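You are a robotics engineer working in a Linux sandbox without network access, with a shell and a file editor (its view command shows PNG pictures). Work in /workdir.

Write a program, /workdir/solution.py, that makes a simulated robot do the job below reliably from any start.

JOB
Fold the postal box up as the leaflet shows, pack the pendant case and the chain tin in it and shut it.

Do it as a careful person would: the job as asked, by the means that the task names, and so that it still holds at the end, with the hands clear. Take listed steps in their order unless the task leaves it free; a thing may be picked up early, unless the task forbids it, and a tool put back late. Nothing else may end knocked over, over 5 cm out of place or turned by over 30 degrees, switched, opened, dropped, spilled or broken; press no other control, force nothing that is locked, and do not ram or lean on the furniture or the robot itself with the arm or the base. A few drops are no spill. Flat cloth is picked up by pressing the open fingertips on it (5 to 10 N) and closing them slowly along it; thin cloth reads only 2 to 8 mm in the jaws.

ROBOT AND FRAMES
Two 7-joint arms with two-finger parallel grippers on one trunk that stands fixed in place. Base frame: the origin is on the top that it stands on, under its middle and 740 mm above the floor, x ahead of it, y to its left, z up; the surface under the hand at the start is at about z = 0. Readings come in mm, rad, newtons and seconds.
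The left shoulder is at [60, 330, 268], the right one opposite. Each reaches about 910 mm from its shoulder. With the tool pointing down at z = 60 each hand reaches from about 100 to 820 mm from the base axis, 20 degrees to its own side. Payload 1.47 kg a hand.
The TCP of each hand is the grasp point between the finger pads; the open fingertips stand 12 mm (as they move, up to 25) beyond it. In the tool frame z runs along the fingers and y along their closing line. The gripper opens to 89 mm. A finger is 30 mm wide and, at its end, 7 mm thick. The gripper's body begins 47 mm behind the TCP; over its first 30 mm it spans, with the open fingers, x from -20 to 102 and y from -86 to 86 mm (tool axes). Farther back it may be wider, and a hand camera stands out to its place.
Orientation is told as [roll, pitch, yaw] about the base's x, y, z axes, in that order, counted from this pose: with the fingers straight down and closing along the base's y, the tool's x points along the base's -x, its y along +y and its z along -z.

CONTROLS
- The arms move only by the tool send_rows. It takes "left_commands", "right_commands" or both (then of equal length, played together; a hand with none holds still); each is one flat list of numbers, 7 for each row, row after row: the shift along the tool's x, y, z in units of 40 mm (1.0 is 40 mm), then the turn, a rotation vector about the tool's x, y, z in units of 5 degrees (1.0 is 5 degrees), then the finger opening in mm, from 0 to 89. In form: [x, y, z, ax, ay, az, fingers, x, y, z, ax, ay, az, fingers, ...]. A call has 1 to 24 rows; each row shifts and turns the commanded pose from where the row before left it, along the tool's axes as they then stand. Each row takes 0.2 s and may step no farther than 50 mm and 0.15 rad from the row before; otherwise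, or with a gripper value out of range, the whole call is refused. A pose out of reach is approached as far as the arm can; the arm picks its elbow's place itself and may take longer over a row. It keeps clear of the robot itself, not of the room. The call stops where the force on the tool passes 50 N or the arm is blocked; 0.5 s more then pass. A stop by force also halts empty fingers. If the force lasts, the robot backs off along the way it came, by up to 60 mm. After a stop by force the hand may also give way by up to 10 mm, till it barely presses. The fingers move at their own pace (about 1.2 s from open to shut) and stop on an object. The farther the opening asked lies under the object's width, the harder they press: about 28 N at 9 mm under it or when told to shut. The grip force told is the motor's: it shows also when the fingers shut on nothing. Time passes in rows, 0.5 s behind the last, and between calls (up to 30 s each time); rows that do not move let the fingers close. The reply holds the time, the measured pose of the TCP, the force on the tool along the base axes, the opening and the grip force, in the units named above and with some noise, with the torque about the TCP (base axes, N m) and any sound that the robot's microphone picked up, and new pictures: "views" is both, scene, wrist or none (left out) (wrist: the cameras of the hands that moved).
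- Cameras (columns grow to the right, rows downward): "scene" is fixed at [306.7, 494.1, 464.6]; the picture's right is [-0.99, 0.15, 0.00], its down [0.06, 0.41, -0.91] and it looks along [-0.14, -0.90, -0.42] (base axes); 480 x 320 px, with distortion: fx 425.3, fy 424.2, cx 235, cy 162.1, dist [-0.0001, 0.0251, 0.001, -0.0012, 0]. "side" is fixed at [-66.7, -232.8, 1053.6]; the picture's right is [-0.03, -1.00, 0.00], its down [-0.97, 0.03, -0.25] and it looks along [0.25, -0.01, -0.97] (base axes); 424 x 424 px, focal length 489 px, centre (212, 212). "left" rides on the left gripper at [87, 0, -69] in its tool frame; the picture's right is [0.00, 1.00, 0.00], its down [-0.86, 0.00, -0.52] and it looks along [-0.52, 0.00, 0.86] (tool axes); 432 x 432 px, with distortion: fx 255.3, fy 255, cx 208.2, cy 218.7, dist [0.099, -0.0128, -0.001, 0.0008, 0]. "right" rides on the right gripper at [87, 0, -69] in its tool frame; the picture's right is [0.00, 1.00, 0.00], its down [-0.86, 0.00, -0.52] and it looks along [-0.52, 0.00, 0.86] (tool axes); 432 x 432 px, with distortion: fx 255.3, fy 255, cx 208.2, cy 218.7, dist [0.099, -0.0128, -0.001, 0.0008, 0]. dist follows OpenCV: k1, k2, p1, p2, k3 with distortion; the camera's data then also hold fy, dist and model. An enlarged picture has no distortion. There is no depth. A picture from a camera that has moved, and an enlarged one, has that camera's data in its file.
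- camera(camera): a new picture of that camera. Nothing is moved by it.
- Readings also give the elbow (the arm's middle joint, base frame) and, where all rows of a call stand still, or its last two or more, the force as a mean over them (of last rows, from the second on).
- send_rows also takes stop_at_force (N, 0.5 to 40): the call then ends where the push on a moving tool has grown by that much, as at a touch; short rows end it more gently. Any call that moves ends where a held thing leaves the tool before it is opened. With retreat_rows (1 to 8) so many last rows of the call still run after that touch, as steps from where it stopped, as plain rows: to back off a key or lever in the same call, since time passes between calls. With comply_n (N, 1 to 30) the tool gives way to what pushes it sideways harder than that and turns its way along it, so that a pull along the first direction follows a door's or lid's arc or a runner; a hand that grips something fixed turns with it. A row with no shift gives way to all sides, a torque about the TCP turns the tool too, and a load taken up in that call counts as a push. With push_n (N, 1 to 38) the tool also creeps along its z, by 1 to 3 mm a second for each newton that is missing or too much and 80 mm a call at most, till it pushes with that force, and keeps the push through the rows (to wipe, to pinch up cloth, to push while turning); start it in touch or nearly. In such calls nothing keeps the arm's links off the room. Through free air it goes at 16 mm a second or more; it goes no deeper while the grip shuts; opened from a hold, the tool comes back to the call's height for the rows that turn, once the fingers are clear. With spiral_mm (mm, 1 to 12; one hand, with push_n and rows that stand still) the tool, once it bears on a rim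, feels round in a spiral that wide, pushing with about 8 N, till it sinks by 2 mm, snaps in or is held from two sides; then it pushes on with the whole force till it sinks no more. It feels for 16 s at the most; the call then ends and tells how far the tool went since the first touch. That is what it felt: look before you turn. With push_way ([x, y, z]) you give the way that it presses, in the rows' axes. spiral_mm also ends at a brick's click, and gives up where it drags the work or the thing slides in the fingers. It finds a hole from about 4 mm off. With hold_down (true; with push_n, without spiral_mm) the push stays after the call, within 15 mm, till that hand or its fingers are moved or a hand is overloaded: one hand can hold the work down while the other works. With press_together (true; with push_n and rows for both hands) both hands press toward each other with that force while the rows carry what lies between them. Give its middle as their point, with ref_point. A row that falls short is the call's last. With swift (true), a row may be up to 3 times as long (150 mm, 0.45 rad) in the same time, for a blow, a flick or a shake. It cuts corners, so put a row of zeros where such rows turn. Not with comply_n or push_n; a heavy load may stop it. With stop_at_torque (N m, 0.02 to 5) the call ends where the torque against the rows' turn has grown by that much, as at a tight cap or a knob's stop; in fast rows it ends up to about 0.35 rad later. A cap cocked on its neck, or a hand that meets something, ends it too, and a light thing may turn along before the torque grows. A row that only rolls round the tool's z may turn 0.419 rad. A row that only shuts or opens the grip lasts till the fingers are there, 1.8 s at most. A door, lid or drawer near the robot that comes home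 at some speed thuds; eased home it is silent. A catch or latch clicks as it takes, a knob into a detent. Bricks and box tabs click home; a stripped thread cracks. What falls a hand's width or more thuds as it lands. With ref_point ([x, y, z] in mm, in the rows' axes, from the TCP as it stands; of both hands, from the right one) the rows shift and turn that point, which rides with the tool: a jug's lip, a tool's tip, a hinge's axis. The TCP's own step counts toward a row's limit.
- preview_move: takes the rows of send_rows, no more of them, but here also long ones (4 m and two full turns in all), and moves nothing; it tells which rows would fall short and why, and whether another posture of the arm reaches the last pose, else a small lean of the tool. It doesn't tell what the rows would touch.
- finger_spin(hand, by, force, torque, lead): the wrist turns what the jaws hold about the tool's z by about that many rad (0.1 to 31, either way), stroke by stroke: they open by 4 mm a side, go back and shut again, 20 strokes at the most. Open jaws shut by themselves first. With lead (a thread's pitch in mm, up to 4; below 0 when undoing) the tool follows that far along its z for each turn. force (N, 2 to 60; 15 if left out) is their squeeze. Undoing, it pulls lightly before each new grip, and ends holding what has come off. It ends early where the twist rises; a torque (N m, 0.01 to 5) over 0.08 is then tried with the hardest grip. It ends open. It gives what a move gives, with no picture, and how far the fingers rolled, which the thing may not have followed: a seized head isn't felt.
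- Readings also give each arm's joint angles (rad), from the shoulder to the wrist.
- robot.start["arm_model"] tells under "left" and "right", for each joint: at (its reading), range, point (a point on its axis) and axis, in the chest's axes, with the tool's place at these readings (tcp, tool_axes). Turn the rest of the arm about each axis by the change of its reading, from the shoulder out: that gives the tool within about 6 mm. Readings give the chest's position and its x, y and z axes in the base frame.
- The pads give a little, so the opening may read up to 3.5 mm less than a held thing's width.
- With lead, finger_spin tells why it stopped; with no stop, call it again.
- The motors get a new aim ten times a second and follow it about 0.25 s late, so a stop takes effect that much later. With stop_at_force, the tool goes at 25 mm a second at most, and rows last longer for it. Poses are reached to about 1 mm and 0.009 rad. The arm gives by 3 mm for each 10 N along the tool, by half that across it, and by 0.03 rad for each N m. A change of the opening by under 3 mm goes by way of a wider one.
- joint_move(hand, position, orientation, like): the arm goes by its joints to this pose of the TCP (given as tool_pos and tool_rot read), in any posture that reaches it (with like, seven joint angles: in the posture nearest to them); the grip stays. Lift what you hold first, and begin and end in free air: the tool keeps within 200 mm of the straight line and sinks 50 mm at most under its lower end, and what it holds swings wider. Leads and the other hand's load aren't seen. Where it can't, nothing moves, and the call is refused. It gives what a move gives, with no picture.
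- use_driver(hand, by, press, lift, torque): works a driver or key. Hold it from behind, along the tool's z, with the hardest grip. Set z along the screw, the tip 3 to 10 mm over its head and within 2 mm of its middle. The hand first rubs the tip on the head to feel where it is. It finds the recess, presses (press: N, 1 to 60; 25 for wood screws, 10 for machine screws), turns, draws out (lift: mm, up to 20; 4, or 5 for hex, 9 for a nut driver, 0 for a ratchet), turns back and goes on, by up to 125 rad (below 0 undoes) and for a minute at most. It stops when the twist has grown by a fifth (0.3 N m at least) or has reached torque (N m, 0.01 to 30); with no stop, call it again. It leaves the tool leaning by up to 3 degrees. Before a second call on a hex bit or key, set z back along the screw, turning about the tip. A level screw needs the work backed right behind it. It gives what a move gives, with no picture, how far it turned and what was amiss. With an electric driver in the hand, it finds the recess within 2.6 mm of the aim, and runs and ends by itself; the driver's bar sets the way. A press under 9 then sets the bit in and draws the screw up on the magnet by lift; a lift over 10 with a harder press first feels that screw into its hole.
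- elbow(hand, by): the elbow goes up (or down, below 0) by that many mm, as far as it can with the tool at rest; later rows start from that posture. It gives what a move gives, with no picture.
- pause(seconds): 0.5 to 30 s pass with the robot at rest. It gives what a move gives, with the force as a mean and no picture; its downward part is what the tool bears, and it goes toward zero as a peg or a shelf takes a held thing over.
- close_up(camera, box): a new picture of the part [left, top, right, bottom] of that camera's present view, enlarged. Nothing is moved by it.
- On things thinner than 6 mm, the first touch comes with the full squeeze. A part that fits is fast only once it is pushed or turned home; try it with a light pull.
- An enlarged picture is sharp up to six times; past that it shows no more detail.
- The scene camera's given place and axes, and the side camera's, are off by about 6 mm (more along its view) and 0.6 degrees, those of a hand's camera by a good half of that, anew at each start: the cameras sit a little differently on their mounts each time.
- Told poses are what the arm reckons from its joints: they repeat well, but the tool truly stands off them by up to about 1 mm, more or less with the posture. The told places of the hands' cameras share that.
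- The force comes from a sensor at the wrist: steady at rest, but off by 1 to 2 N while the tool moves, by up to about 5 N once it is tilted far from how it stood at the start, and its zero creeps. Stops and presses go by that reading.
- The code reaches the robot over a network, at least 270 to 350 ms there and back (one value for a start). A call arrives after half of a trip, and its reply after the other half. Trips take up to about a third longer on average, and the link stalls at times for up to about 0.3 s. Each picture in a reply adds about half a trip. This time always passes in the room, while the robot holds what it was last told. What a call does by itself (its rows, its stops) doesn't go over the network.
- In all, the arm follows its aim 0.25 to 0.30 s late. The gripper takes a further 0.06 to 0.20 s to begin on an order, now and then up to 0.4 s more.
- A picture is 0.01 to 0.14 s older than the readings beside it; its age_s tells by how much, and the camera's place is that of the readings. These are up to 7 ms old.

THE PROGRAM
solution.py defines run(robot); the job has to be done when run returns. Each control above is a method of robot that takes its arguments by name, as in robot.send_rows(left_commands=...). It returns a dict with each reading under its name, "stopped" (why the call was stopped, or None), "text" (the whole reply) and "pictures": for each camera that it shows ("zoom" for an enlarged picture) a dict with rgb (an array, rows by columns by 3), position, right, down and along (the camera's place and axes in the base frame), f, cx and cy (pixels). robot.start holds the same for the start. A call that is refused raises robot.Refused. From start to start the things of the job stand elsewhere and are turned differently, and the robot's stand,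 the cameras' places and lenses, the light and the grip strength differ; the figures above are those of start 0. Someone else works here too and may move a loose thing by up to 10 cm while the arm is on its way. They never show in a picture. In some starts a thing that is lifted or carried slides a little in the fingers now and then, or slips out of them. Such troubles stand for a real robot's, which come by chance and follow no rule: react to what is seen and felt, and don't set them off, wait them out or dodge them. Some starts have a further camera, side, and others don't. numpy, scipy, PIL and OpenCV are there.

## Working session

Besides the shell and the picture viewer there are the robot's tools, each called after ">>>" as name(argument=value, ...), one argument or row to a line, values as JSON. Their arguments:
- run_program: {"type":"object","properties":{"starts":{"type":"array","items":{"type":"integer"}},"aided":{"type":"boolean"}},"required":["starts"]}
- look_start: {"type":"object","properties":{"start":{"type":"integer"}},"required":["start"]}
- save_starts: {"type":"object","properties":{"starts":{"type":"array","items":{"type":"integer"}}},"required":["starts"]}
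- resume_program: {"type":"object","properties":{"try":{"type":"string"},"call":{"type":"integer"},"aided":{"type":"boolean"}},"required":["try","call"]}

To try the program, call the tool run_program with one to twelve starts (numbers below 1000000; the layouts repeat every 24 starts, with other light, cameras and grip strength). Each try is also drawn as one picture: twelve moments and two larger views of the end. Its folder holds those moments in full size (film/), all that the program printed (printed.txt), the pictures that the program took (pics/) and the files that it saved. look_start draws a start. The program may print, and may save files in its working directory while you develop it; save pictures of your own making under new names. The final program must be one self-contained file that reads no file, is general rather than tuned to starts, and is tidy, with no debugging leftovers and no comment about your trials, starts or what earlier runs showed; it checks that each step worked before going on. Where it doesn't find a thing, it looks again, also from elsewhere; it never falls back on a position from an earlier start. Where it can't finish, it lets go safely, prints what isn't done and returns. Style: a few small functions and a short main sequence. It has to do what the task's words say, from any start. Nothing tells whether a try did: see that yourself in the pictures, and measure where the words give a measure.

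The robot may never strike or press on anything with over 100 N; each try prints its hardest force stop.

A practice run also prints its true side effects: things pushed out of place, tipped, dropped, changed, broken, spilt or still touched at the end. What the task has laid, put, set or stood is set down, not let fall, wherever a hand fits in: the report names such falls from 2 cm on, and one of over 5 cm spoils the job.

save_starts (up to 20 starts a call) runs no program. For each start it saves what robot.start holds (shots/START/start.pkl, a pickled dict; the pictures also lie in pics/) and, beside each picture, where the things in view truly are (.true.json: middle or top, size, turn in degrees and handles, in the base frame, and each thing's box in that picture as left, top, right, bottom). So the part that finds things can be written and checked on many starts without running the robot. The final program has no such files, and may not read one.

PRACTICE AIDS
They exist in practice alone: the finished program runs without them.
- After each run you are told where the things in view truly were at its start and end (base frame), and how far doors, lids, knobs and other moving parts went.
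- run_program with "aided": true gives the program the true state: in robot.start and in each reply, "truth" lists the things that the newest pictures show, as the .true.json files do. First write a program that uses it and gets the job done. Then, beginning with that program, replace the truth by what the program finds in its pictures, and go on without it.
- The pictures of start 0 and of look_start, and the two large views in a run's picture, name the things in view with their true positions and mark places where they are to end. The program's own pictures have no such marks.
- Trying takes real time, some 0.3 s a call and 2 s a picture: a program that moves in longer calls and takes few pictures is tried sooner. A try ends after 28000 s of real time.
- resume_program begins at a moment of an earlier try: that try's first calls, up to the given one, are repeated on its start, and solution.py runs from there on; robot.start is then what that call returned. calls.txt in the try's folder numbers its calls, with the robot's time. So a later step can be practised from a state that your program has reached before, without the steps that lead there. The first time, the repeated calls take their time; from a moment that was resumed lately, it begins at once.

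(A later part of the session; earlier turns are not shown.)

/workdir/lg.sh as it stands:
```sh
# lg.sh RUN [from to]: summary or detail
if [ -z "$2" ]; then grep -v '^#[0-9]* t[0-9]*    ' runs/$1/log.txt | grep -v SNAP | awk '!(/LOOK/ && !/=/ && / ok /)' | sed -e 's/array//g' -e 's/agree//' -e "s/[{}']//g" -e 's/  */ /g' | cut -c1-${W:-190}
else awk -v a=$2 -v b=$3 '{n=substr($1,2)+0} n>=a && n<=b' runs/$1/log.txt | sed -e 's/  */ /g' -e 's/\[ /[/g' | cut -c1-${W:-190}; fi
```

```bash
cd /workdir; cat src/9_job.py
```

```text
# ---------------------------------------------------------------- keeping track

class Sight:
    """What is known of the room, the box and the things, and the looks that keep it true."""

    def __init__(self, arms):
        self.arms, self.tracker = arms, Tracker()
        self.room, self.place, self.angles, self.board, self.things = None, None, {}, None, {}
        self.colours, self.locked, self.latest = {}, set(), []

    def pictures(self):
        return [(hand, self.arms.robot.camera(camera=hand)["pictures"][hand]) for hand in HANDS]

    def views(self, pictures=None):
        return [View(hand, picture, self.colours[hand], self.tracker.mount(hand)) for hand, picture in pictures or self.pictures()]

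    def survey(self):
        """Maps the table from high postures; these are safe before anything is known."""
        self.arms.draw_in()
        order = sorted(HANDS, key=lambda hand: self.arms.pose(hand).tip[1] * np.sign(SHOULDER[hand][1]))
        pictures = []
        for lookouts in ((230, -90), (230, 0), (230, 90)), ((150, 45), (300, -45)):
            for (y, camera), hand in product(lookouts, order):
                pose = Pose(np.array([310, y * np.sign(SHOULDER[hand][1]), 318]), tool(camera * np.sign(SHOULDER[hand][1])), 89)
                self.arms.swing(hand, pose.tcp, pose.axes, solve(hand, pose)[0])
                pictures += self.pictures() if hand == order[-1] else []
            self.colours = {hand: table_colour([picture for camera, picture in pictures if camera == hand]) for hand in HANDS}
            views = self.views(pictures)
            guess = search_box(views, {}, range(-180, 180, 5))
            if guess is not None and self.recognise(views, [guess]):
                self.board = search_board(views)
                self.room = Room(views, footprint(shape({})[0], self.place), self.board)
                self.spot_things(views)
                return
        raise Failure("the flat box is not to be seen")

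    def obstacle(self, changes=None):
        return to_base(self.place, box_points({**self.angles, **(changes or {})}))

    def peer(self, spot, camera):
        """Views from high above a spot, with the camera near the given heading if there is room for that."""
        offsets = np.array(list(product((0, -70, 70), (0, -70, 70), range(-180, 180, 30))), float)
        places, pose = offsets + [spot[0], spot[1], camera], Pose(UP * 240, tool(0), 80)
        liking = -np.linalg.norm(offsets * [1, 1, 0.6], axis=1) / 10
        scores = np.array([np.minimum(track_slack(self.room, hand, [pose], places, 0), 30) * 2 + liking for hand in HANDS])
        k, best = np.unravel_index(scores.argmax(), scores.shape)
        if scores.max() > 0:
            travel(self.arms, self.room, self.obstacle(), {HANDS[k]: [pose.seen_from(places[best])]})
            self.arms.grip(HANDS[k], pose.grip)
        return self.views()

    def recognise(self, views, guesses, unsure=None):
        """Fits the box to the views, starting from the best guess; tells whether they bear the fit out."""
        angles = {**self.angles, **(unsure or {})}
        place = max(guesses, key=lambda guess: np.subtract(*agreement(views, self.tracker.fit(views, guess, angles, reaches=(16, 8))[0], angles))) \
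            if len(guesses) > 1 else guesses[0]
        if unsure:
            place = self.tracker.fit(views, place, angles, list(unsure), reaches=(16, 8, 4))[0]
            for names in [list(unsure)[:2], *zip(unsure), *zip(unsure)]:
                angles = gauge(views, place, angles, names)
        loose = [name for name, angle in angles.items() if angle and name not in self.locked]
        place, angles, doubt = self.tracker.fit(views, place, angles, loose)
        good, bad = agreement(views, place, angles)
        if doubt > 4 or good < max(15, 2.5 * bad):
            return False
        self.place, self.angles, _ = self.tracker.fit(views, place, angles, loose, reaches=(3,), learn=True)
        self.latest = views
        return True

    def lacking(self, proof):
        return [name for name, least in proof.items() if self.angles[name] < least]

    def follow_box(self, guesses=None, unsure=None, proof=None):
        """Finds the box where it is expected, or else by looks from several sides.
        That a fold falls short of its proof is believed only after two such looks."""
        guesses, before = guesses or [self.place], self.angles
        if self.recognise(self.views(), guesses, unsure) and not self.lacking(proof or {}):
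            return
        views, (x, y, yaw) = [], guesses[-1]
        for k, (dx, dy, camera) in enumerate(((0, 0, 0), (0, 0, 90), (0, 0, -90), (0, 150, 45), (0, -150, -45))):
            views += self.peer((x + dx, y + dy), camera)
            self.angles = before
            found = search_box(views, {**before, **(unsure or {})}, yaw + np.arange(-60, 61, 5))
            if self.recognise(views, guesses + ([] if found is None else [found]), unsure) and (k or not self.lacking(proof or {})):
                return
        raise Failure("the box is not to be seen")

    def spot_things(self, views, things=THINGS):
        """Notes the things that these views show, and returns the last one's place."""
        allowed = (self.room.support > 0) & (fixture_gap(GRID) > 5)
        for thing in things:
            place = search_thing(views, thing, allowed)
            if place is not None:
                self.things[thing.name] = place
        return place

    def find_thing(self, thing):
        """Looks for a thing where it last was, round there, on the board and all over the table."""
        known = [place[:2] for place in (self.things.pop(thing.name, None), self.board, self.place) if place is not None]
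        spots = known + [known[0] + 110 * heading(a)[:2] for a in (0, 90, 180, 270)] + list(product((180, 380), (-550, -200, 200, 550)))
        for k, spot in enumerate(spots):
            if self.spot_things(self.peer(spot, 70 * k), [thing]) is not None:
                return
        raise Failure(f"the {thing.name} is not to be seen")

    def in_box(self, thing):
        """Where a thing lies in the frame of the box, or None if it lies outside."""
        spot = ((self.things[thing.name] - self.place) @ turn(UP, self.place[2]))[:2]
        return spot if (abs(spot) < [70, 55]).all() else None

    def check_packed(self, thing):
        self.things[thing.name] = self.place
        if self.spot_things(self.latest, [thing]) is None or self.in_box(thing) is None:
            self.find_thing(thing)
        if self.in_box(thing) is None:
            raise Moved(f"the {thing.name} is not in the box")

    def floor_under(self, place):
        on_board = self.board is not None and footprint([BOARD], self.board)[cells(place)]
        return BOARD[0, 2] if on_board else CARD * footprint(shape(self.angles)[0], self.place)[cells(place)]


# ---------------------------------------------------------------- the job

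Destination = namedtuple("Destination", "cost roads goal leeway")


class Moved(Upset):
    """Something is no longer where it was."""


class Short(Upset):
    """A fold has not come far enough."""


class Job:
    """Works through the stages, and moves the box whenever the next step has no room."""

    def __init__(self, robot):
        self.arms = Arms(robot)
        self.sight = Sight(self.arms)
        self.stages = [list(stage) for stage in STAGES]
        self.barred, self.moves, self.unsure, self.put_back, self.sequel = set(), 0, {}, None, None

    def approach(self, plan, hand, place, states=({},)):
        """Brings the hands to where a plan begins, given the place of its frame and the states that the box may be in."""
        tracks = {h: [pose.seen_from(place) for pose in [first] + track] for h, first, track in zip((hand, OTHER[hand]), plan.firsts, plan.tracks)}
        travel(self.arms, self.sight.room, np.vstack([self.sight.obstacle(state) for state in states]), tracks)

    def approach_box(self, plan, hand):
        before = self.sight.place
        self.approach(plan, hand, before)
        self.sight.follow_box()
        if np.linalg.norm((self.sight.place - before) * [1, 1, 3]) > 15:
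            raise Moved("the box has been moved")
        if self.far_from(plan, hand):
            self.approach(plan, hand, self.sight.place)

    def far_from(self, plan, hand):
        return any(np.linalg.norm(hand_at(first.seen_from(self.sight.place))[0][-5:] - hand_at(self.arms.pose(h))[0][-5:], axis=1).max() > 35
                   for h, first in zip((hand, OTHER[hand]), plan.firsts))

    def act(self, act, option, hand, place):
        act(Hand(self.arms, hand, place), Hand(self.arms, OTHER[hand], place), **option)

    def picks(self, thing):
        """For each hand and lean with which a thing can be picked up, the best plan for that."""
        sight = self.sight
        place, ways = sight.things[thing.name], {}
        others = [(30.0, footprint([other.outline], sight.things[other.name])) for other in THINGS if other is not thing and other.name in sight.things]
        room = sight.room.with_loose(*others, *((panel[:, 2].max(), footprint([panel], sight.place)) for panel in shape(sight.angles)[0] if panel[:, 2].max() > 9))
        options = varied([dict(width=thing.width, floor=sight.floor_under(place))], lean=LEANS, camera=range(0, 360, 90 if len(thing.yaws) > 1 else 30))
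        for plan, hand in product((draft(pick_up, option) for option in options), HANDS):
            slack = min(track_slack(room, hand, plan.tracks[0], place[None], 0)[0], 30)
            if slack > ways.get((hand, plan.option["lean"]), (3,))[0]:
                ways[hand, plan.option["lean"]] = slack, plan
        best = max([slack for slack, _ in ways.values()], default=0)
        return {key: plan for key, (slack, plan) in ways.items() if slack >= min(best, 12)}

    def unusable(self):
        """The ways of doing steps that have failed here, or whose grasp cannot pick their thing up."""
        barred = set(self.barred)
        for step in (step for stage in self.stages for step in stage if step.thing and step.name in self.sight.things):
            picks = self.picks(step.thing)
            barred |= {kind(step, option, hand) for option, hand in product(step.options, HANDS) if (hand, option["lean"]) not in picks}
        return barred

    def fetch(self, thing, hand, lean):
        """Picks a thing up, and notes how to put it back."""
        sight = self.sight
        plan, before = self.picks(thing)[hand, lean], sight.things[thing.name]
        self.approach(plan, hand, before)
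        self.arms.grip(hand, plan.firsts[0].grip)
        seen = sight.spot_things([view for view in sight.views() if view.camera == hand], [thing]) is not None
        if not seen:
            sight.find_thing(thing)
        place = sight.things[thing.name]
        place[2] = before[2] + (place[2] - before[2] + 45) % 90 - 45
        if np.linalg.norm(place - before) > 20:
            raise Moved(f"the {thing.name} has been moved")
        if not seen:
            self.approach(plan, hand, place)
        self.put_back = partial(self.lay_back, plan, hand, place)
        self.act(pick_up, plan.option, hand, place)

    def lay_back(self, plan, hand, place):
        self.approach(plan, hand, place)
        self.act(partial(set_down, spot=(0, 0)), plan.option, hand, place)

    def settle(self):
        """Sets the box level if the last step may have left it rocked back."""
        if self.sequel:
            plan, hand = self.sequel
            self.approach(plan, hand, self.sight.place, (self.unsure, {**self.unsure, **ROCKED, "floor": 34}))
            self.act(level, plan.option, hand, self.sight.place)
            self.sequel = None

    def do(self, step, plan, hand):
        sight = self.sight
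        sequel = step.sequel and step_slack(sight.room, step.sequel, sight.angles, sight.place[None], 3, 25)[1][0]
        if step.thing:
            self.fetch(step.thing, hand, plan.option["lean"])
        self.approach_box(plan, hand)
        self.unsure, self.sequel = step.result, sequel
        self.act(step.act, plan.option, hand, sight.place)
        self.settle()
        sight.follow_box(unsure=step.result, proof=step.proof)
        self.unsure = {}
        if sight.lacking(step.proof):
            raise Short(f"the {sight.lacking(step.proof)[0]} is not folded far enough")
        if step.thing:
            sight.check_packed(step.thing)
        sight.angles.update(step.locks)
        sight.locked.update(step.locks)
        sight.things.pop(step.name, None)
        self.stages[0].remove(step)

    def shift(self, handle, places):
        """Moves the box through these places by one handle."""
        sight = self.sight
        places = np.array(places[:9] if handle.act is drag else places)

        def option():
            offsets = (places - sight.place) @ turn(UP, sight.place[2])
            return dict(pose=handle.pose, places=offsets * [1, 1, handle.act is not drag])

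        self.approach_box(draft(handle.act, option()), handle.hand)
        start = sight.place
        self.act(handle.act, option(), handle.hand, start)
        sight.follow_box([start + (places[-1] - start) * part for part in ((1,) if handle.act is slide else (0.4, 0.6, 1, 0.8))])
        if np.linalg.norm(sight.place - start) < np.linalg.norm(places[-1] - start) / 5 - 2:
            raise Upset("the box does not follow")

    def destination(self, start, slack):
        """The best place for the coming steps, with more than this slack, that the box can be slid to, or None."""
        sight, barred, roads = self.sight, self.unusable() - self.barred, {}
        for least, toll in (14, 0), (9, 200), (6, 400), (3, 600):
            if least <= slack + 1:
                break
            leeway = 8 if least > 8 else 3
            roads[leeway] = roads.get(leeway) or Roads(sight.room, start, sight.angles, leeway)
            goal = best_place(sight.room, roads[leeway], self.stages, sight.angles, least, barred)
            if goal is not None:
                return Destination(roads[leeway].cost[goal] + toll, roads[leeway], goal, leeway)
        return None

    def turn_blank(self, cost, slack):
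        """Turns the flat blank if that gives a cheaper way on than this; tells whether it did."""
        best = None
        for angle, sense in product((8, 15, 22, 30, 37, 45, 60), (1, -1)):
            toll = 300 + 5 * angle
            way = toll + 300 < cost and turning(self.sight.room, self.sight.place, angle * sense)
            after = way and self.destination(way[1][-1], slack)
            if after and toll + after.cost < cost:
                best, cost = way, toll + after.cost
        if best:
            self.shift(*best)
        return best is not None

    def make_room(self, slack):
        """Moves the box toward where the coming steps have more slack; tells whether there is such a place."""
        sight = self.sight
        found = self.destination(sight.place, slack)
        if not any(sight.angles.values()) and self.turn_blank(found.cost if found else np.inf, slack):
            return True
        if found is None:
            return False
        _, roads, goal, leeway = found
        target, self.barred = roads.places[goal], set()
        for _ in range(14):
            self.shift(*roads.legs(goal)[0])
            if roads.apart(sight.place, target) < 9:
                break
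            roads = Roads(sight.room, sight.place, sight.angles, leeway)
            goal = np.argmin(np.where(np.isfinite(roads.cost), roads.apart(roads.places, target), np.inf))
            if roads.cost[goal] == 0:
                break
        return True

    def leave_inside(self, step):
        """Counts a thing that has slipped into the box as packed; the other one gets the free half."""
        across = self.sight.in_box(step.thing)[0]
        free = np.copysign(np.clip(62 - abs(across), 38, 48), -across)
        self.stages[0] = [packing(other.thing, free) for other in self.stages[0] if other is not step]
        del self.sight.things[step.name]

    def advance(self):
        """Does one step of the present stage, or else moves the box."""
        sight = self.sight
        for step in (step for step in self.stages[0] if step.thing):
            if step.name not in sight.things:
                sight.find_thing(step.thing)
            if sight.in_box(step.thing) is not None:
                return self.leave_inside(step)
        barred = self.unusable() if self.stages[0][0].thing else self.barred
        ways = [(step, *step_slack(sight.room, step, sight.angles, sight.place[None], 3, 25, barred)) for step in self.stages[0]]
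        step, (slack,), (way,) = max(ways, key=lambda way: way[1][0])
        if slack < 8 and self.moves < 6 and sight.angles.get("lid", 0) < 45:
            self.moves += 1
            if self.make_room(slack):
                return
        if slack < 3:
            raise Failure(f"there is no room for the {step.name}")
        try:
            self.do(step, *way)
        except (Moved, Short):
            raise
        except Upset:
            self.barred.add(kind(step, way[0].option, way[1]))
            raise
        self.moves = 0

    def recover(self):
        """Gets the hands free after an upset, and looks at what has come of it."""
        self.arms.stand_clear()
        if self.arms.carrier and self.arms.pose(self.arms.carrier).grip > 30:
            self.put_back()
        self.arms.carrier = None
        self.settle()
        self.sight.follow_box(unsure=self.unsure)
        self.unsure = {}

    def work(self):
        upsets, shaken = 0, False
        while self.stages:
            try:
                if self.sight.room is None:
                    self.sight.survey()
                elif shaken:
                    self.recover()
                shaken = False
                self.advance()
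            except Upset as upset:
                print(f"anew: {upset}")
                upsets, shaken = upsets + 1, True
                if upsets > 14:
                    raise Failure("too much has gone wrong") from upset
            self.stages = [stage for stage in self.stages if stage]

    def finish(self):
        """Sets down what is held and takes the hands away."""
        try:
            self.arms.stand_clear()
            if self.arms.carrier:
                self.put_back()
            if self.sight.room:
                travel(self.arms, self.sight.room, self.sight.obstacle(), {})
        except Upset as upset:
            print(f"the hands stay where they are: {upset}")


def run(robot):
    job = Job(robot)
    try:
        job.work()
    except (Failure, Upset) as failure:
        print(f"giving up, {failure}; not done:", ", ".join(step.name for stage in job.stages for step in stage))
    job.finish()
```

```bash
cd /workdir; cat src/6_plan.py src/8_route.py
```

```text
# ---------------------------------------------------------------- planning

FLOOR_SPOTS = [(50, -40, 0), (-50, -40, 0), (50, 95, 0), (-50, 95, 0)]


class Sketch:
    """Stands in for a hand and notes the poses that a step would take it through."""

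    def __init__(self):
        self.poses, self.company, self.partner = [], [], None

    def move(self, poses, partner=(), **_):
        for hand, way in ((self, poses), (self.partner, partner)):
            for pose in way:
                hand.poses.append(pose)
                hand.company.append(max(len(hand.partner.poses) - 1, 0))

    def lower(self, pose):
        self.move([pose])

    def grip(self, opening):
        self.move([self.poses[-1].opened(opening)])

    def width(self):
        return self.poses[-1].grip

    def feel(self):
        return self.poses[-1].tip, np.asarray(self.poses[-1].load)

    def press(self, load, **_):
        return np.zeros(3)

    def ignore(self, *_):
        pass

    tare = wait = clasp = check_width = check_resistance = check_free = ignore


def thin_out(poses):
    """A few poses that span them all, and for each pose the number of the nearest of those."""
    balls = np.array([hand_at(pose)[0] for pose in poses])
    apart = np.linalg.norm(balls[:, None] - balls, axis=-1).max(axis=-1)
    kept = [int(apart.max(axis=1).argmax())]
    while apart[kept].min(axis=0).max() > 22:
        kept.append(int(apart[kept].min(axis=0).argmax()))
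    return [poses[k] for k in kept], apart[kept].argmin(axis=0)


Draft = namedtuple("Draft", "option firsts tracks pairs loaded entry holder hand_gap")


def draft(act, option):
    """What one way of doing a step asks of the working hand and of the aiding one."""
    work, aid = Sketch(), Sketch()
    work.partner, aid.partner = aid, work
    act(work, aid, **option)
    used = [hand for hand in (work, aid) if hand.poses]
    tracks, nearest = zip(*(thin_out(hand.poses) for hand in used))
    pairs = set()
    if aid.poses:
        pairs = set(enumerate(work.company)) | {(i, j) for j, i in enumerate(aid.company)}
    hand_gap = min((gaps_between(hand_at(work.poses[i]), hand_at(aid.poses[j])).min() for i, j in pairs), default=99)
    loaded = [pose.tip for hand in used for pose in hand.poses if pose.load[2] > 10]
    holder = [hand_at(pose) for pose in aid.poses if pose.load[2] > 10 and pose.tip[2] < 20]
    entry = [hand_at(pose.moved(UP * height)) for pose in aid.poses[:3] for height in (0, 15, 30) if holder]
    return Draft(option, [hand.poses[0] for hand in used], tracks, {(nearest[0][i], nearest[1][j]) for i, j in pairs},
                 loaded, entry, holder, hand_gap)


DRAFTS = {}


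def drafts(step):
    key = step.name, repr(step.options)
    if key not in DRAFTS:
        DRAFTS[key] = [d for d in (draft(step.act, option) for option in step.options) if d.hand_gap > 8]
    return DRAFTS[key]


def track_slack(room, hand, track, places, least):
    """For each place of the box, how many mm a hand has to spare all along a track."""
    slack = np.full(len(places), 99.0)
    for pose in track:
        live = np.flatnonzero(slack >= least)
        joints, spare = solve(hand, pose.seen_from(places[live]))
        slack[live] = np.minimum(slack[live], spare * 250)
        fits = slack[live] >= least
        gap = room.arm_gap(hand, body(hand, joints[fits], pose.grip))
        slack[live[fits]] = np.minimum(slack[live[fits]], gap)
    return slack


def track_bodies(hand, track, places):
    return [body(hand, solve(hand, pose.seen_from(places))[0], pose.grip) for pose in track]


def arms_gap(plan, hand, places):
    """Least gap between the two arms during a step; the hands' own gap is settled in the draft."""
    work, aid = (track_bodies(h, track, places) for h, track in zip((hand, OTHER[hand]), plan.tracks))
    least = np.full(len(places), 99.0)
    for i, j in plan.pairs:
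        gaps = gaps_between(work[i], aid[j])
        gaps[:, ARM_PARTS:, ARM_PARTS:] = 99
        least = np.minimum(least, gaps.min(axis=(1, 2)))
    return least


def fitting(step, angles):
    """The drafts of a step whose holding hand has room between the walls."""
    before, during = walls(angles), walls({**angles, **step.passing})
    return [plan for plan in drafts(step) if all(gaps_between(balls, rim).min(initial=0) > -4
                                                 for hands, rim in ((plan.entry, before), (plan.holder, during)) for balls in hands)]


def kind(step, option, hand):
    """What ways of doing a step have in common if they differ in the camera's heading alone."""
    return step.name, hand, repr({**option, "camera": None})


def step_slack(room, step, angles, places, least, enough, barred=()):
    """For each place of the box, the slack of the best way to do a step there, and that way."""
    best, ways, known = np.full(len(places), -99.0), [None] * len(places), {}
    room_slack = np.where(room.box_gap(places, {**angles, **step.result}) >= 2, 99.0, -99.0)
    if step.passing:
        room_slack[room.box_gap(places, {**angles, **step.passing}) < 2] = -99
    if step.sequel:
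        room_slack = np.minimum(room_slack, step_slack(room, step.sequel, angles, places, least, enough)[0])
    for plan, hand in product(fitting(step, angles), HANDS):
        if kind(step, plan.option, hand) in barred:
            continue
        slack = np.minimum(room_slack, room.bearing(places, plan.loaded or [(0, 0, 0)]) - 24 * bool(plan.holder))
        for h, track in zip((hand, OTHER[hand]), plan.tracks):
            key = h, b"".join(pose.tip.tobytes() + pose.axes.tobytes() for pose in track)
            values = known.setdefault(key, np.full(len(places), np.nan))
            new = np.isnan(values) & (slack >= least) & (best < enough)
            if new.any():
                values[new] = track_slack(room, h, track, places[new], least)
            slack = np.minimum(slack, np.nan_to_num(values, nan=-99))
        better = np.flatnonzero((slack >= least) & (slack > best + 2) & (best < enough))
        if plan.pairs and len(better):
            slack[better] = np.minimum(slack[better], arms_gap(plan, hand, places[better]))
        for k in better[slack[better] > best[better] + 2]:
            best[k], ways[k] = slack[k], (plan, hand)
    return best, ways


Handle = namedtuple("Handle", "act hand pose")
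# The flat blank's middle and its radius of friction, and spots on its right edge with their outward headings.
BLANK_MIDDLE, BLANK_RADIUS = np.array([0, 48, 0]), 144
EDGE_SPOTS = (125, 202, 0), (71.5, 277, 15.7), (136, -88, 0), (83, -155, 0), (110, -127, -90)


def handles(angles):
    """The ways to move the open box: by a pinch on a wall that stands, or else by a fingertip pressed on the blank."""
    spots = [((86.5 * side, 0, 30), 90) for side, name in SIDE_NAME.items() if 70 < angles.get(f"{name} side", 0) < 110]
    if min(angles.get("front wall", 0), angles.get("inner wall", 0)) > 80:
        spots.append(((0, -68.2, 28), 0))
    poses = [Pose(np.array(spot), tool(camera + flip, lean, camera + flip))
             for (spot, camera), flip, lean in product(spots, (0, 180), (0, 18, -18))]
    if poses:
        return [Handle(slide, hand, pose) for pose, hand in product(poses, HANDS)]
    spots = (0, 0), (0, 190), (0, 97), (0, -50), (0, -105), (65, 0), (-65, 0)
    poses = [on_card(spot, tool(camera, lean, camera)) for spot, camera, lean in product(spots, (0, 90, 180, 270), (0, 22))]
    return [Handle(drag, hand, pose) for pose, hand in product(poses, HANDS)]


def turning(room, place, angle):
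    """The handle with the most room that turns the flat blank by this angle, and the places on the way; or None."""
    best, most = None, 8
    for (x, y, out), side in product(EDGE_SPOTS, (1, -1)):
        spot, out = np.array([side * x, y, 0]), 90 + side * (out - 90)
        lever = (spot - BLANK_MIDDLE) @ heading(out + 90)
        pivot = BLANK_MIDDLE - heading(out + 90) * BLANK_RADIUS ** 2 / lever
        yaws = place[2] + np.linspace(0, angle, abs(angle) // 5 + 2)
        places = to_base(place, pivot[None]) - turn(UP, yaws) @ pivot + UP * yaws[:, None]
        gap = min(room.box_gap(places, {}).min(), room.bearing(places, FLOOR_SPOTS + [spot]).min(), 25)
        for hand, flip, lean in product(HANDS, (0, 180), (0, 20, -20)) if lever * angle > 0 else ():
            pose = on_card(spot + PAD * heading(out), tool(out + flip, lean, out + 90), 0)
            slack = min(gap, track_slack(room, hand, [pose, above(pose)], places, 0).min()) - abs(lean) / 5
            if slack > most:
                best, most = (Handle(nudge, hand, pose), places), slack
    return best


class Roads:
    """The cheapest ways to slide the box from its place to every other place on a lattice."""

    def __init__(self, room, place, angles, least):
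        self.handles = handles(angles)
        self.turns = turns = self.handles[0].act is slide
        pitch = 20 if turns else 10
        axes = [p + pitch * np.arange(min(np.ceil((low - p) / pitch), 0) - 1, max((high - p) // pitch, 0) + 2)
                for p, low, high in ((place[0], 60, 520), (place[1], -560, 560))]
        lattice = np.stack(np.meshgrid(*axes, place[2] + 7.5 * np.arange(48 if turns else 1), indexing="ij"), -1)
        box_gap = self.box_gaps(room, lattice, angles, place)
        number = np.where(box_gap > -99, np.cumsum(box_gap > -99).reshape(box_gap.shape) - 1, -1)
        self.places, box_gap = lattice[number >= 0], box_gap[number >= 0]
        overhang = np.clip(-room.bearing(self.places, np.vstack(shape(angles)[0])), 0, 100)
        count, links = len(self.places), list(self.neighbours(number, pitch))
        starts, ends, lengths = (np.concatenate(part) for part in zip(*links))
        rows, columns, costs = [], [], []
        for layer, handle in enumerate(self.handles, 1):
            track = [handle.pose.opened(45 * turns), above(handle.pose.opened(45 * turns))]
            slack = track_slack(room, handle.hand, track, self.places, least)
            if not turns:
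                slack = np.minimum(slack, room.bearing(self.places, [handle.pose.tip]) - 20)
            toll = 1 + overhang / 100 + np.clip(35 - box_gap, 0, 35) ** 2 / 70 + np.clip(20 - slack, 0, 20) / 10
            open_, held = (slack[starts] >= least) & (slack[ends] >= least), np.flatnonzero(slack >= least)
            rows += [starts[open_] + layer * count, held]
            columns += [ends[open_] + layer * count, held + layer * count]
            costs += [(lengths * (toll[starts] + toll[ends]) / 2)[open_], np.full(len(held), 120 + 100 * (handle.pose.axes[2, 2] > -0.99))]
        size = count * (len(self.handles) + 1)
        graph = sparse.csr_matrix((np.concatenate(costs), (np.concatenate(rows), np.concatenate(columns))), (size, size))
        here = np.linalg.norm(self.places - place, axis=1).argmin()
        cost, self.before = dijkstra(graph, directed=False, indices=here, return_predecessors=True)
        self.cost, self.box_gap = cost[:count], box_gap

    @staticmethod
    def box_gaps(room, lattice, angles, place):
        """The box's gap at each place of the lattice; -99 where it may not be."""
        places = lattice.reshape(-1, 3)
        gaps = np.full(len(places), -99.0)
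        live = room.bearing(places, FLOOR_SPOTS) >= min(5, room.bearing(place, FLOOR_SPOTS) - 1)
        least = np.minimum(6, room.box_gap(place, angles) - 1 + np.linalg.norm(places[:, :2] - place[:2], axis=1) / 20)
        live[live] = room.things_gap(to_base(places[live], np.vstack(shape(angles)[0])[::3])).min(axis=1) >= least[live]
        for part in np.array_split(np.flatnonzero(live), 20):
            gaps[part] = room.box_gap(places[part], angles)
        gaps = np.where(gaps >= least, gaps, -99).reshape(lattice.shape[:3])
        gaps[[0, -1]], gaps[:, [0, -1]] = -99, -99
        return gaps

    @staticmethod
    def neighbours(number, pitch):
        for move in product((-1, 0, 1), (-1, 0, 1), (-1, 0, 1) if number.shape[2] > 1 else (0,)):
            if move > (0, 0, 0):
                beside = np.roll(number, move, axis=(0, 1, 2))
                both = (number >= 0) & (beside >= 0)
                yield number[both], beside[both], np.full(both.sum(), np.linalg.norm(np.multiply(move, (pitch, pitch, 22))))

    def apart(self, places, target):
        """How far places are from a target, in what the handles can make good."""
        turned = (places[..., 2] - target[2] + 180) % 360 - 180
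        return np.hypot(np.linalg.norm((places - target)[..., :2], axis=-1), 2 * turned * self.turns)

    def legs(self, goal):
        """The way to one place, as handles with the places that each takes the box through."""
        chain = [goal]
        while self.before[chain[-1]] >= 0:
            chain.append(self.before[chain[-1]])
        legs, last = [], 0
        for layer, index in (divmod(node, len(self.places)) for node in chain[::-1]):
            if layer and not last:
                legs.append((self.handles[layer - 1], []))
            if layer:
                legs[-1][1].append(self.places[index])
            last = layer
        return legs


def dead_end(room, stage, angles, place):
    """Whether the box, folded as far as it can be at this place, is shut off from the rest of its stage."""
    rest = [step for step in stage if step_slack(room, step, angles, place[None], 3, 3)[0][0] < 3]
    for step in stage:
        angles = angles if step in rest else {**angles, **step.result}
    return bool(rest) and best_place(room, Roads(room, place, angles, 3), [rest], angles, 3, ()) is None


def best_place(room, roads, stages, angles, least, barred):
    """The number of the reachable place at which the most of the coming steps can be done, or None."""
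    live = np.flatnonzero(np.isfinite(roads.cost) & (roads.cost > 0) & (roads.box_gap >= min(least, 10)))
    slack, done, later = np.full(len(roads.places), 40.0), 0, angles
    for stage in stages:
        if len(live) > 4000:
            live = live[np.linspace(0, len(live) - 1, 4000).astype(int)]
        slacks = np.array([step_slack(room, step, later, roads.places[live], least, 25, barred)[0] for step in stage])
        count = (slacks >= least).sum(axis=0)
        if not count.any():
            break
        slack[live] = np.minimum(slack[live], np.where(slacks >= least, slacks, 99).min(axis=0))
        live, done = live[count == count.max()], done + count.max()
        if count.max() < len(stage):
            break
        for step in stage:
            later = {**later, **step.result}
    while done and len(live):
        goal = live[np.argmin(roads.cost[live] - 30 * np.minimum(slack[live], 25))]
        if roads.turns or not dead_end(room, stages[0], angles, roads.places[goal]):
            return goal
        live = live[roads.apart(roads.places[live], roads.places[goal]) > 100]
    return None
# ---------------------------------------------------------------- moves through free air

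Sweep = namedtuple("Sweep", "seconds balls gaps")


def crowding(gaps):
    """What it costs, in seconds, to pass things at these gaps."""
    near, touching, blocked = (np.clip(limit - gaps, 0, None) for limit in (32, 6, min(-8, gaps[0])))
    return (near ** 2 / 300 + 2 * touching + 40 * blocked).sum()


class Airway:
    """The postures that one arm may stop at: its present one, its goal if any, and high ones round its column."""

    def __init__(self, room, box, hand, joints, grip, goal):
        self.room, self.box, self.hand, self.grip, self.sweeps = room, box, hand, grip, {}
        ends = [joints] + ([] if goal is None else [goal])
        tools = [link_frames(hand, end)[-1] for end in ends]
        raised = [solve(hand, Pose(tcp + axes[:, 2] * tip_length(0) + UP * height, axes)) for tcp, axes in tools for height in (60, 130)]
        around = [solve(hand, Pose(SHOULDER[hand] * [1, 1, 0] + 265 * heading(a) + UP * 250, tool(a)))[0] for a in range(-90, 91, 30)]
        self.postures = ends + [posture for posture, spare in raised if spare > 0]
        self.postures += [np.r_[posture[:6], end[6]] for posture in around for end in ends]

    def sweep(self, start, end):
        """The time that a move between two postures takes, the room that it sweeps, and its gaps to the room."""
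        if (start, end) not in self.sweeps:
            a, b = self.postures[start], self.postures[end]
            joints = np.linspace(a, b, int(np.max(abs(b - a) * [16, 16, 10, 12, 6, 6, 4])) + 1 + (start != end))
            balls, tcp = body(self.hand, joints, self.grip), link_frames(self.hand, joints)[-1][0]
            gaps = np.minimum(self.room.arm_gap(self.hand, balls), gaps_between(balls, self.box).min(axis=(1, 2)))
            direct = np.linalg.norm(tcp - np.linspace(tcp[0], tcp[-1], len(tcp)), axis=1).max() < 140
            direct &= tcp[:, 2].min() > tcp[[0, -1], 2].min() - 25
            self.sweeps[start, end] = Sweep(self.seconds(start, end) if direct else np.inf, balls, gaps)
        return self.sweeps[start, end]

    def seconds(self, start, end):
        return (start != end) * (1.5 + abs(self.postures[end] - self.postures[start]).max())

    def gaps_to(self, start, end, balls):
        return gaps_between(self.sweep(start, end).balls, balls).min(axis=(1, 2))

    def out_of_the_way(self, bodies):
        """The numbers of the high postures that keep clear of all these bodies."""
        high = np.array([k for k in range(len(self.postures)) if self.sweep(k, k).balls[0][..., 2].min() > 200])
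        gaps = np.array([min([self.sweep(k, k).gaps[0] + 25] + [self.gaps_to(k, k, balls)[0] for balls in bodies]) for k in high])
        return high[gaps >= min(45, gaps.max())]


def route(airways, accepted):
    """Moves (hand, number of a posture), one arm at a time, till each arm is in one of its accepted postures."""

    def ahead(state):
        return sum(min(airways[hand].seconds(at, end) for end in accepted[hand]) for hand, at in zip(HANDS, state))

    def toll(hand, start, end, other_at):
        own, other = airways[hand].sweep(start, end), airways[OTHER[hand]].sweep(other_at, other_at)
        return own.seconds + crowding(np.minimum(own.gaps, airways[hand].gaps_to(start, end, other.balls)))

    queue, settled = [(0.0, 0.0, (0, 0), (), None)], set()
    while queue:
        _, cost, state, moves, untried = heapq.heappop(queue)
        if state in settled:
            continue
        if untried:
            cost += toll(*untried)
            heapq.heappush(queue, (cost + ahead(state), cost, state, moves, ()))
        elif ahead(state) == 0:
            return moves, cost
        else:
            settled.add(state)
            for k, hand in enumerate(HANDS):
                for end in set(range(len(airways[hand].postures))) - {state[k]}:
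                    after = state[:k] + (end,) + state[k + 1:]
                    hope = cost + airways[hand].seconds(state[k], end) + ahead(after)
                    heapq.heappush(queue, (hope, cost, after, moves + ((hand, end),), (hand, state[k], end, state[1 - k])))


def travel(arms, room, box, tracks):
    """Brings each hand to the first pose of its track, and a hand without one out of the other's way."""
    airways, accepted = {}, {}
    for hand in HANDS:
        if hand in tracks and hand != arms.carrier and tracks[hand][0].grip < arms.aims[hand].grip - 3:
            arms.grip(hand, tracks[hand][0].grip)
        goal = solve(hand, tracks[hand][0])[0] if hand in tracks else None
        airways[hand] = Airway(room, (box, np.zeros(len(box))), hand, arms.read(hand, "joint angles"), arms.pose(hand).grip, goal)
        accepted[hand] = [1]
    for hand in set(HANDS) - set(tracks):
        busy = [body(OTHER[hand], solve(OTHER[hand], pose)[0], pose.grip) for pose in tracks.get(OTHER[hand], ())]
        accepted[hand] = airways[hand].out_of_the_way(busy)
    moves, cost = route(airways, accepted)
    if cost > 400:
        raise Upset("there is no free way for the arms")
    for hand, number in moves:
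        joints = airways[hand].postures[number]
        goal = (tracks[hand][0].tcp, tracks[hand][0].axes) if hand in tracks and number == 1 else link_frames(hand, joints)[-1]
        arms.swing(hand, *goal, joints)
```

```bash
cd /workdir; cat src/7_drive.py; cat tail.py; W=230 ./lg.sh 049_start146 466 490
```

```text
# ---------------------------------------------------------------- driving the arms

Aim = namedtuple("Aim", "tcp axes grip")
MOST_ROWS = 24


def spin_between(start, goal):
    return Rotation.from_matrix(start.axes.T @ goal.axes).as_rotvec(degrees=True)


def spread_out(start, goals, step, swing):
    """One aim for each row, leading through the goals by at most `step` mm and `swing` degrees a row."""
    aims = []
    for goal in goals:
        shift, spin = goal.tcp - start.tcp, spin_between(start, goal)
        count = int(np.ceil(max(np.linalg.norm(shift) / step, np.linalg.norm(spin) / swing, 1) - 1e-6))
        aims += [Aim(start.tcp + shift * part, start.axes @ Rotation.from_rotvec(spin * part, degrees=True).as_matrix(), goal.grip)
                 for part in np.arange(1, count + 1) / count]
        start = goal
    return aims


class Arms:
    """Moves the arms in the base frame, and keeps what they were last told and what they last read."""

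    def __init__(self, robot):
        self.robot, self.reading = robot, robot.start
        self.aims = {hand: self.measured(hand) for hand in HANDS}
        self.carrier = None

    def read(self, hand, what):
        return np.array(self.reading[f"{hand}_{what}"], float)

    def measured(self, hand):
        axes = Rotation.from_euler("xyz", self.read(hand, "tool_rot")).as_matrix() @ TOOL_DOWN
        return Aim(self.read(hand, "tool_pos"), axes, float(np.clip(self.read(hand, "opening"), 0, 89)))

    def pose(self, hand):
        tcp, axes, grip = self.measured(hand)
        return Pose(tcp + axes[:, 2] * tip_length(grip), axes, grip)

    def call(self, control, **arguments):
        """Runs one control and tells why it stopped; after a stop the arms aim at where they are."""
        try:
            self.reading = getattr(self.robot, control)(**arguments)
        except self.robot.Refused as refusal:
            raise Upset(f"a move was refused: {refusal}") from None
        stopped = self.reading["stopped"]
        if stopped:
            self.aims = {hand: self.measured(hand)._replace(grip=self.aims[hand].grip) for hand in HANDS}
        return stopped

    def send(self, rows, **options):
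        """Sends one call of aims, equally many for each hand."""
        for hand, aims in rows.items():
            starts, self.aims[hand] = [self.aims[hand]] + aims, aims[-1]
            options[f"{hand}_commands"] = [float(number) for start, aim in zip(starts, aims) for number in (
                *start.axes.T @ (aim.tcp - start.tcp) / 40, *spin_between(start, aim) / 5, aim.grip * (hand != self.carrier))]
        return self.call("send_rows", views="none", **options)

    def follow(self, ways, step=40, swing=7.5):
        """Leads the hands through their aims. Card that slips out of a loose pinch is no reason to give up."""
        slips = 0
        while ways:
            rows = {hand: spread_out(self.aims[hand], way, step, swing) for hand, way in ways.items()}
            done = min(max(map(len, rows.values())), MOST_ROWS)
            ends = {hand: rows[hand][-1] if hand in rows else self.aims[hand] for hand in HANDS}
            stopped = self.send({hand: (aims + aims[-1:] * done)[:done] for hand, aims in rows.items()})
            ways = {hand: aims[done:] for hand, aims in rows.items() if aims[done:]}
            if stopped:
                slips += 1
                if "held thing" not in stopped or self.carrier or slips > 3:
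                    raise Upset(stopped)
                lead = max(rows, key=lambda hand: len(rows[hand]))
                done = 1 + np.argmin([np.linalg.norm(aim.tcp - self.aims[lead].tcp) for aim in rows[lead][:done]])
                ways = {hand: rows.get(hand, [])[done:] or [ends[hand]] for hand in HANDS}

    def grip(self, hand, opening):
        self.follow({hand: [self.aims[hand]._replace(grip=opening)]})

    def swing(self, hand, tcp, axes, joints):
        """Takes an arm by its joints to a pose in free air; if the robot will not, by rows along the same way."""
        goal, orientation = Aim(tcp, axes, self.aims[hand].grip), Rotation.from_matrix(axes @ TOOL_DOWN).as_euler("xyz")
        try:
            stopped = self.call("joint_move", hand=hand, position=tcp.tolist(), orientation=orientation.tolist(), like=joints.tolist())
        except Upset:
            way = zip(*link_frames(hand, np.linspace(self.read(hand, "joint angles"), joints, 10)[1:-1])[-1])
            self.follow({hand: [Aim(*frame, goal.grip) for frame in way] + [goal]}, step=25)
            stopped = np.linalg.norm(self.measured(hand).tcp - tcp) > 8 and "the arm falls short"
        if stopped:
            raise Upset(stopped)
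        self.aims[hand] = goal

    def draw_in(self):
        """Brings the hands down and toward their columns, away from any shelf ahead."""
        ways = {}
        for hand, aim in self.aims.items():
            lower = aim.tcp - UP * np.clip(aim.tcp[2] - 260, 0, 40)
            reach = (lower - SHOULDER[hand]) * [1, 1, 0]
            ways[hand] = [aim._replace(tcp=lower), aim._replace(tcp=lower - reach * (1 - 290 / max(reach[0], 290)))]
        self.follow(ways, step=20)

    def stand_clear(self):
        """Loosens any pinch and lifts both hands off the work."""
        for hand in sorted(HANDS, key=lambda hand: -self.pose(hand).tip[2]):
            pose = self.pose(hand)
            if pose.tip[2] < HOVER - 25:
                if pose.grip > self.aims[hand].grip + 1.5 and hand != self.carrier:
                    self.grip(hand, min(pose.grip + 25, 89))
                    pose = pose._replace(grip=self.aims[hand].grip)
                self.follow({hand: [Aim(above(pose).tcp, pose.axes, self.aims[hand].grip)]}, step=12)


class Hand:
    """One hand as the steps use it: in the frame of the box or of a thing."""

    def __init__(self, arms, name, place):
        self.arms, self.name, self.place = arms, name, np.array(place, float)
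        self.spin, self.zero = turn(UP, place[2]), np.zeros(3)

    def aim(self, pose, hand):
        pose = pose.seen_from(self.place)
        return Aim(pose.tcp - compliance(hand, self.arms.read(hand, "joint angles")) @ pose.load, pose.axes, pose.grip)

    def move(self, poses, partner=(), **pace):
        """Goes through poses, pressing on as far as their loads bend the arm; the other hand may go along."""
        ways = {self.name: poses, OTHER[self.name]: partner}
        self.arms.follow({hand: [self.aim(pose, hand) for pose in way] for hand, way in ways.items() if way}, **pace)

    def lower(self, pose):
        """Goes to a pose, or till it touches something."""
        aims = spread_out(self.arms.aims[self.name], [self.aim(pose, self.name)], 4, 2)
        self.arms.send({self.name: aims[:MOST_ROWS]}, stop_at_force=4)

    def grip(self, opening):
        if self.arms.carrier == self.name:
            self.arms.carrier = None
        self.arms.grip(self.name, opening)

    def clasp(self, width):
        """Shuts on a thing of this width, and keeps shut till the next grip."""
        self.grip(0)
        self.check_width(width, 6)
        self.arms.carrier = self.name

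    def width(self):
        return self.arms.pose(self.name).grip

    def check_width(self, width, tolerance):
        if abs(self.width() - width) > tolerance:
            raise Upset("the fingers do not hold what they should")

    def check_resistance(self, direction, least):
        if self.feel()[1] @ direction < least:
            raise Upset("the fingertip found nothing to press on")

    def check_free(self):
        if np.linalg.norm(self.arms.read(self.name, "force")) > 12:
            raise Upset("a finger came down on something")

    def tare(self):
        self.zero = self.arms.read(self.name, "force")

    def feel(self):
        """Where the fingertips are, and the force that they bear."""
        tip = self.arms.pose(self.name).tip - self.place * [1, 1, 0]
        return tip @ self.spin, (self.arms.read(self.name, "force") - self.zero) @ self.spin

    def press(self, load, tries=3):
        """Corrects the aim till the tool bears this load, and tells by how much."""
        start = self.arms.aims[self.name].tcp
        for _ in range(tries):
            missing = self.spin @ (load - self.feel()[1])
            if np.linalg.norm(missing) < 1.6 + np.linalg.norm(load) / 14:
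                break
            aim, give = self.arms.aims[self.name], compliance(self.name, self.arms.read(self.name, "joint angles"))
            self.arms.follow({self.name: [aim._replace(tcp=aim.tcp - give @ missing)]}, step=4)
        return (self.arms.aims[self.name].tcp - start) @ self.spin

    def wait(self, seconds):
        self.arms.call("pause", seconds=seconds)
# ======== development tail ========
import pickle,os,sys,glob,time,traceback,zlib
np.set_printoptions(precision=1,suppress=True,linewidth=200)
class Spy:
    def __init__(s,robot):
        s._r=robot; s.Refused=robot.Refused; s.start=robot.start; s.n=0; s.t=robot.start.get('t',0); s.truth={}; s.f=open('log.txt','w'); s.looks=open('looks.pkl','wb'); s.aided='truth' in robot.start; s.job=None; s.shots=[]
    def say(s,*a): print(f'#{s.n} t{s.t:.0f}',*a,file=s.f,flush=True)
    def __getattr__(s,name):
        def call(**kw):
            s.n+=1
            try: r=getattr(s._r,name)(**kw)
            except s._r.Refused as e: s.say('REFUSED',name,str(e)[:200]); raise
            s.t=r.get('t',s.t)
            if name=='camera':
                for t in r.get('truth',[]): s.truth[t['name'].replace('postal box ','')]=t
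                return r
            s.truth={}; o=[]
            pl=s.job.sight.place if s.job.sight.place is not None else np.zeros(3); B=turn(UP,pl[2])
            for h in HANDS:
                if h+'_commands' in kw or kw.get('hand')==h or np.linalg.norm(r[h+'_force'])>6:
                    R=Rotation.from_euler('xyz',r[h+'_tool_rot']).as_matrix()@TOOL_DOWN; g=r[h+'_opening']
                    e=np.linalg.norm(np.array(r[h+'_tool_pos'])-s.job.arms.aims[h].tcp)
                    o.append(f"{h[0]} {(r[h+'_tool_pos']+R[:,2]*tip_length(g)-pl*[1,1,0])@B} F{r[h+'_force']@B} g{g} e{e:.0f}"+(f" q3={r[h+'_joint angles'][2]:.1f}" if abs(r[h+'_joint angles'][2])>.25 else ''))
            s.say('  ',name[:2],*o,('STOP '+r['stopped'][:110]) if r['stopped'] else '',('HEARD '+str(r['heard'])) if r.get('heard') else '')
            if name=='send_rows' and s.aided and s.__dict__.get('acting') in TRACE:
                T={}
                for c in ('scene','left','right'):
                    for t in s._r.camera(camera=c).get('truth',[]): T[t['name'].replace('postal box ','')]=t
                A=true_state(T)[1]; s.say('      TR',*[f'{short(k)}={A[k]:.0f}' for k in TRACE[s.acting] if k in A])
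            return r
        return call
def true_state(T):
    A={('flap' if k=='lid flap' else k.replace('lid wing','wing')):t['now'] for k,t in T.items() if 'now' in t}
    K={'postal box':(0,0),'left side':(-86.5,0),'right side':(86.5,0),'back wall':(0,71.6),'front wall':(0,-71.6)}
    if abs(A.get('back wall',9))<3: K['lid']=(0,122.6)
    a=np.array([K[n] for n in K if n in T]); w=np.array([T[n].get('pivot',T[n].get('centre'))[:2] for n in K if n in T])
    if len(a)<3: return (np.r_[T['postal box']['centre'][:2],T['postal box']['yaw']] if 'postal box' in T else np.full(3,np.nan)),A
    a0,w0=a-a.mean(0),w-w.mean(0); y=np.degrees(np.arctan2((a0[:,0]*w0[:,1]-a0[:,1]*w0[:,0]).sum(),(a0*w0).sum()))
    return np.r_[w.mean(0)-turn(UP,y)[:2,:2]@a.mean(0),y],A
def short(k): return ''.join(w[0] for w in k.split()) if ' ' in k else k
def wrap(cls,name):
    def deco(f):
        old=getattr(cls,name); setattr(cls,name,lambda s,*a,**k:f(old,s,*a,**k))
    return deco
@wrap(View,'__init__')
def _(old,s,camera,picture,table,mount):
    old(s,camera,picture,table,mount); s.raw=(camera,{**{k:v for k,v in picture.items() if k!='rgb'},'png':cv2.imencode('.png',picture['rgb'])[1]},table)
@wrap(Sight,'recognise')
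def _(old,s,views,guesses,unsure=None):
    r=s.arms.robot; before=(dict(s.angles),s.tracker.mounts.copy(),s.tracker.certainty.copy()); ok=old(s,views,guesses,unsure)
    if r.aided and unsure: r.camera(camera='scene')
    tp,A=true_state(r.truth); e=(s.place-tp) if ok else np.full(3,np.nan); e[2]=(e[2]+180)%360-180
    pickle.dump(dict(n=r.n,raw=[v.raw for v in views],guesses=guesses,unsure=unsure,before=before,ok=ok,place=s.place,angles=s.angles,true=(tp,A),T=r.truth),r.looks); r.looks.flush()
    r.say('LOOK',len(views),'ok' if ok else 'FAIL',s.place,'err',e@turn(UP,tp[2]) if r.aided else '','agree',*(agreement(views,s.place,s.angles) if ok else ()),
          ' '.join(f"{short(k)}={s.angles.get(k,0):.0f}/{A.get(k,np.nan):.0f}" for k in PANELS if unsure and (k in unsure or abs(A.get(k,s.angles.get(k,0))-s.angles.get(k,0))>10)))
    return ok
@wrap(Sight,'spot_things')
def _(old,s,views,things=THINGS):
    r=s.arms.robot; p=old(s,views,things)
    pickle.dump(dict(n=r.n,raw=[v.raw for v in views],things=[t.name for t in things],T=r.truth,found=p),r.looks); r.looks.flush()
    r.say('SPOT',*[(t.name,s.things.get(t.name),r.truth.get(t.name,{}).get('centre'),r.truth.get(t.name,{}).get('yaw')) for t in things],'last',p); return p
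@wrap(Job,'act')
def _(old,s,act,option,hand,place):
    s.arms.robot.say('ACT',getattr(act,'func',act).__name__,{k:v for k,v in getattr(act,'keywords',{}).items()},hand,{k:(v[-1] if k=='places' else v.tip if k=='pose' else v) for k,v in option.items()})
    s.arms.robot.acting=getattr(act,'func',act).__name__
    try: old(s,act,option,hand,place)
    finally: s.arms.robot.acting=None
@wrap(Job,'advance')
def _(old,s):
    r=s.arms.robot; g=s.sight; r.say('SNAP',[x.name for x in s.stages[0]])
    if s.stages[0][0].name in STOP_AT: raise Failure('dev stop')
    if not os.path.exists('room.pkl'): pickle.dump(g.room.__dict__,open('room.pkl','wb'))
    pickle.dump(dict(sight={k:v for k,v in g.__dict__.items() if k not in('arms','tracker','room','latest')},tracker=g.tracker.__dict__,stages=[[x.name for x in st] for st in s.stages],
                     aims={h:tuple(a) for h,a in s.arms.aims.items()},reading={k:v for k,v in s.arms.reading.items() if k!='pictures'}),open(f'snap{r.n}.pkl','wb'))
    try: old(s)
    except (Upset,Failure) as e:
        r.say('!!',type(e).__name__,e); r.ups=r.__dict__.get('ups',0)+(not isinstance(e,Moved))
        if r.ups>=MAX_UPSETS: raise Failure('dev limit')
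        raise
@wrap(Job,'__init__')
def _(old,s,robot): old(s,robot); robot.job=s
@wrap(Sight,'survey')
def _(old,s):
    r=s.arms.robot
    if r.start.get('t',1)==0: return old(s)
    folder,n=open('/workdir/resume.txt').read().split(); folder=glob.glob(f'/workdir/runs/{folder}*')[0]
    d=pickle.load(open(f'{folder}/snap{n}.pkl','rb')); s.__dict__.update(d['sight']); s.tracker.__dict__.update(d['tracker']); r.n=int(n)
    s.room=Room.__new__(Room); s.room.__dict__.update(pickle.load(open(f'{folder}/room.pkl','rb')))
    s.arms.aims={h:Aim(*a) for h,a in d['aims'].items()}; s.arms.reading=d['reading']
    by={x.name:x for st in STAGES for x in st}; left={k for st in d['stages'] for k in st}; r.job.stages=[z for z in ([x for x in st if x.name in left] for st in STAGES) if z]
MAX_UPSETS=5
TRACE={}
STOP_AT=()
_run=run
def run(robot):
    spy=Spy(robot)
    try: _run(spy)
    except Exception: spy.say(traceback.format_exc()); print('CRASH')
    if spy.aided:
        for c in spy.start['pictures'] if 0 else ('scene','left','right'): spy.camera(camera=c)
        spy.say('END',*true_state(spy.truth))
#466 t955 LOOK 2 ok [186.2 114.2 919.8] err [0. -2.3 0.1] agree 90 4 
#466 t955 SPOT ('pendant case', array([152., 100., 18.]), [150.0, 99.0, 13.0], 110.0) last [152. 100. 18.]
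#466 t955 SNAP ['lid']
#467 t968 jo l [-214.7 -293. 255.7] F[0.7 -0.4 -0.2] g67.8 e408 
#468 t968 REFUSED joint_move it found no way there; nothing moved
#469 t973 se r [-1.7 -66.5 114.7] F[0.3 -0.2 0.1] g0.0 e2 q3=0.4 
#471 t973 LOOK 2 ok [187.4 113.1 920.2] err [-0.7 -0.9 0.5] agree 50 2 
#471 t973 ACT slide {} right {'pose': array([0. , -68.2, 28. ]), 'places': array([-74.3, 26.2, 337. ])}
#472 t975 se r [-1.5 -66.5 115.6] F[0.2 -0.2 -0.4] g42.2 e2 q3=0.4 
#473 t976 se r [-1.1 -65.7 96.3] F[-0.1 -0.2 0.3] g45.1 e31 q3=0.4 
#474 t978 se r [-1.2 -65.8 96.7] F[0. -0.2 0.3] g45.1 e68 q3=0.4 
#475 t979 se r [-1.2 -65.8 95.9] F[0.2 -0.4 0.2] g0.0 e68 q3=0.4 
#475 t979 !! Upset the fingers do not hold what they should
#477 t979 LOOK 2 ok [187.8 112.9 920.4] err [-1.1 -0.6 0.7] agree 41 3 
#477 t979 SNAP ['lid']
#478 t990 jo r [-0.3 -68.4 114.6] F[0.2 -0.3 0.1] g0.0 e87 
#480 t990 LOOK 2 ok [187.5 113.6 919.9] err [-1. -1.3 0.2] agree 54 6 
#480 t990 ACT slide {} right {'pose': array([0. , -68.2, 28. ]), 'places': array([-75.3, 28. , 337.9])}
#481 t993 se r [0.3 -67.7 115.1] F[0.1 -0.1 0. ] g44.8 e1 
#482 t994 se r [0.1 -67.5 106.1] F[0.7 -0.2 0.1] g44.8 e41 
#483 t995 se r [0.1 -67.5 106.2] F[0.4 -0.1 0. ] g44.8 e77 
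#484 t997 se r [0. -67.5 105.4] F[0.3 -0. 0. ] g0.0 e77 
#484 t997 !! Upset the fingers do not hold what they should
#486 t997 LOOK 2 ok [187.1 113.2 919.7] err [-0.4 -1.1 0. ] agree 43 8 
#486 t997 SNAP ['lid']
#487 t997 REFUSED joint_move it found no way there; nothing moved
#488 t1008 se r [0.1 -67.6 114.4] F[0.1 -0.3 0.3] g0.0 e1 
#490 t1008 LOOK 2 ok [187.5 113.5 919.9] err [-1. -1.2 0.2] agree 57 6 
#490 t1008 ACT slide {} right {'pose': array([0. , -68.2, 28. ]), 'places': array([-74.7, 27.3, 337.4])}
```

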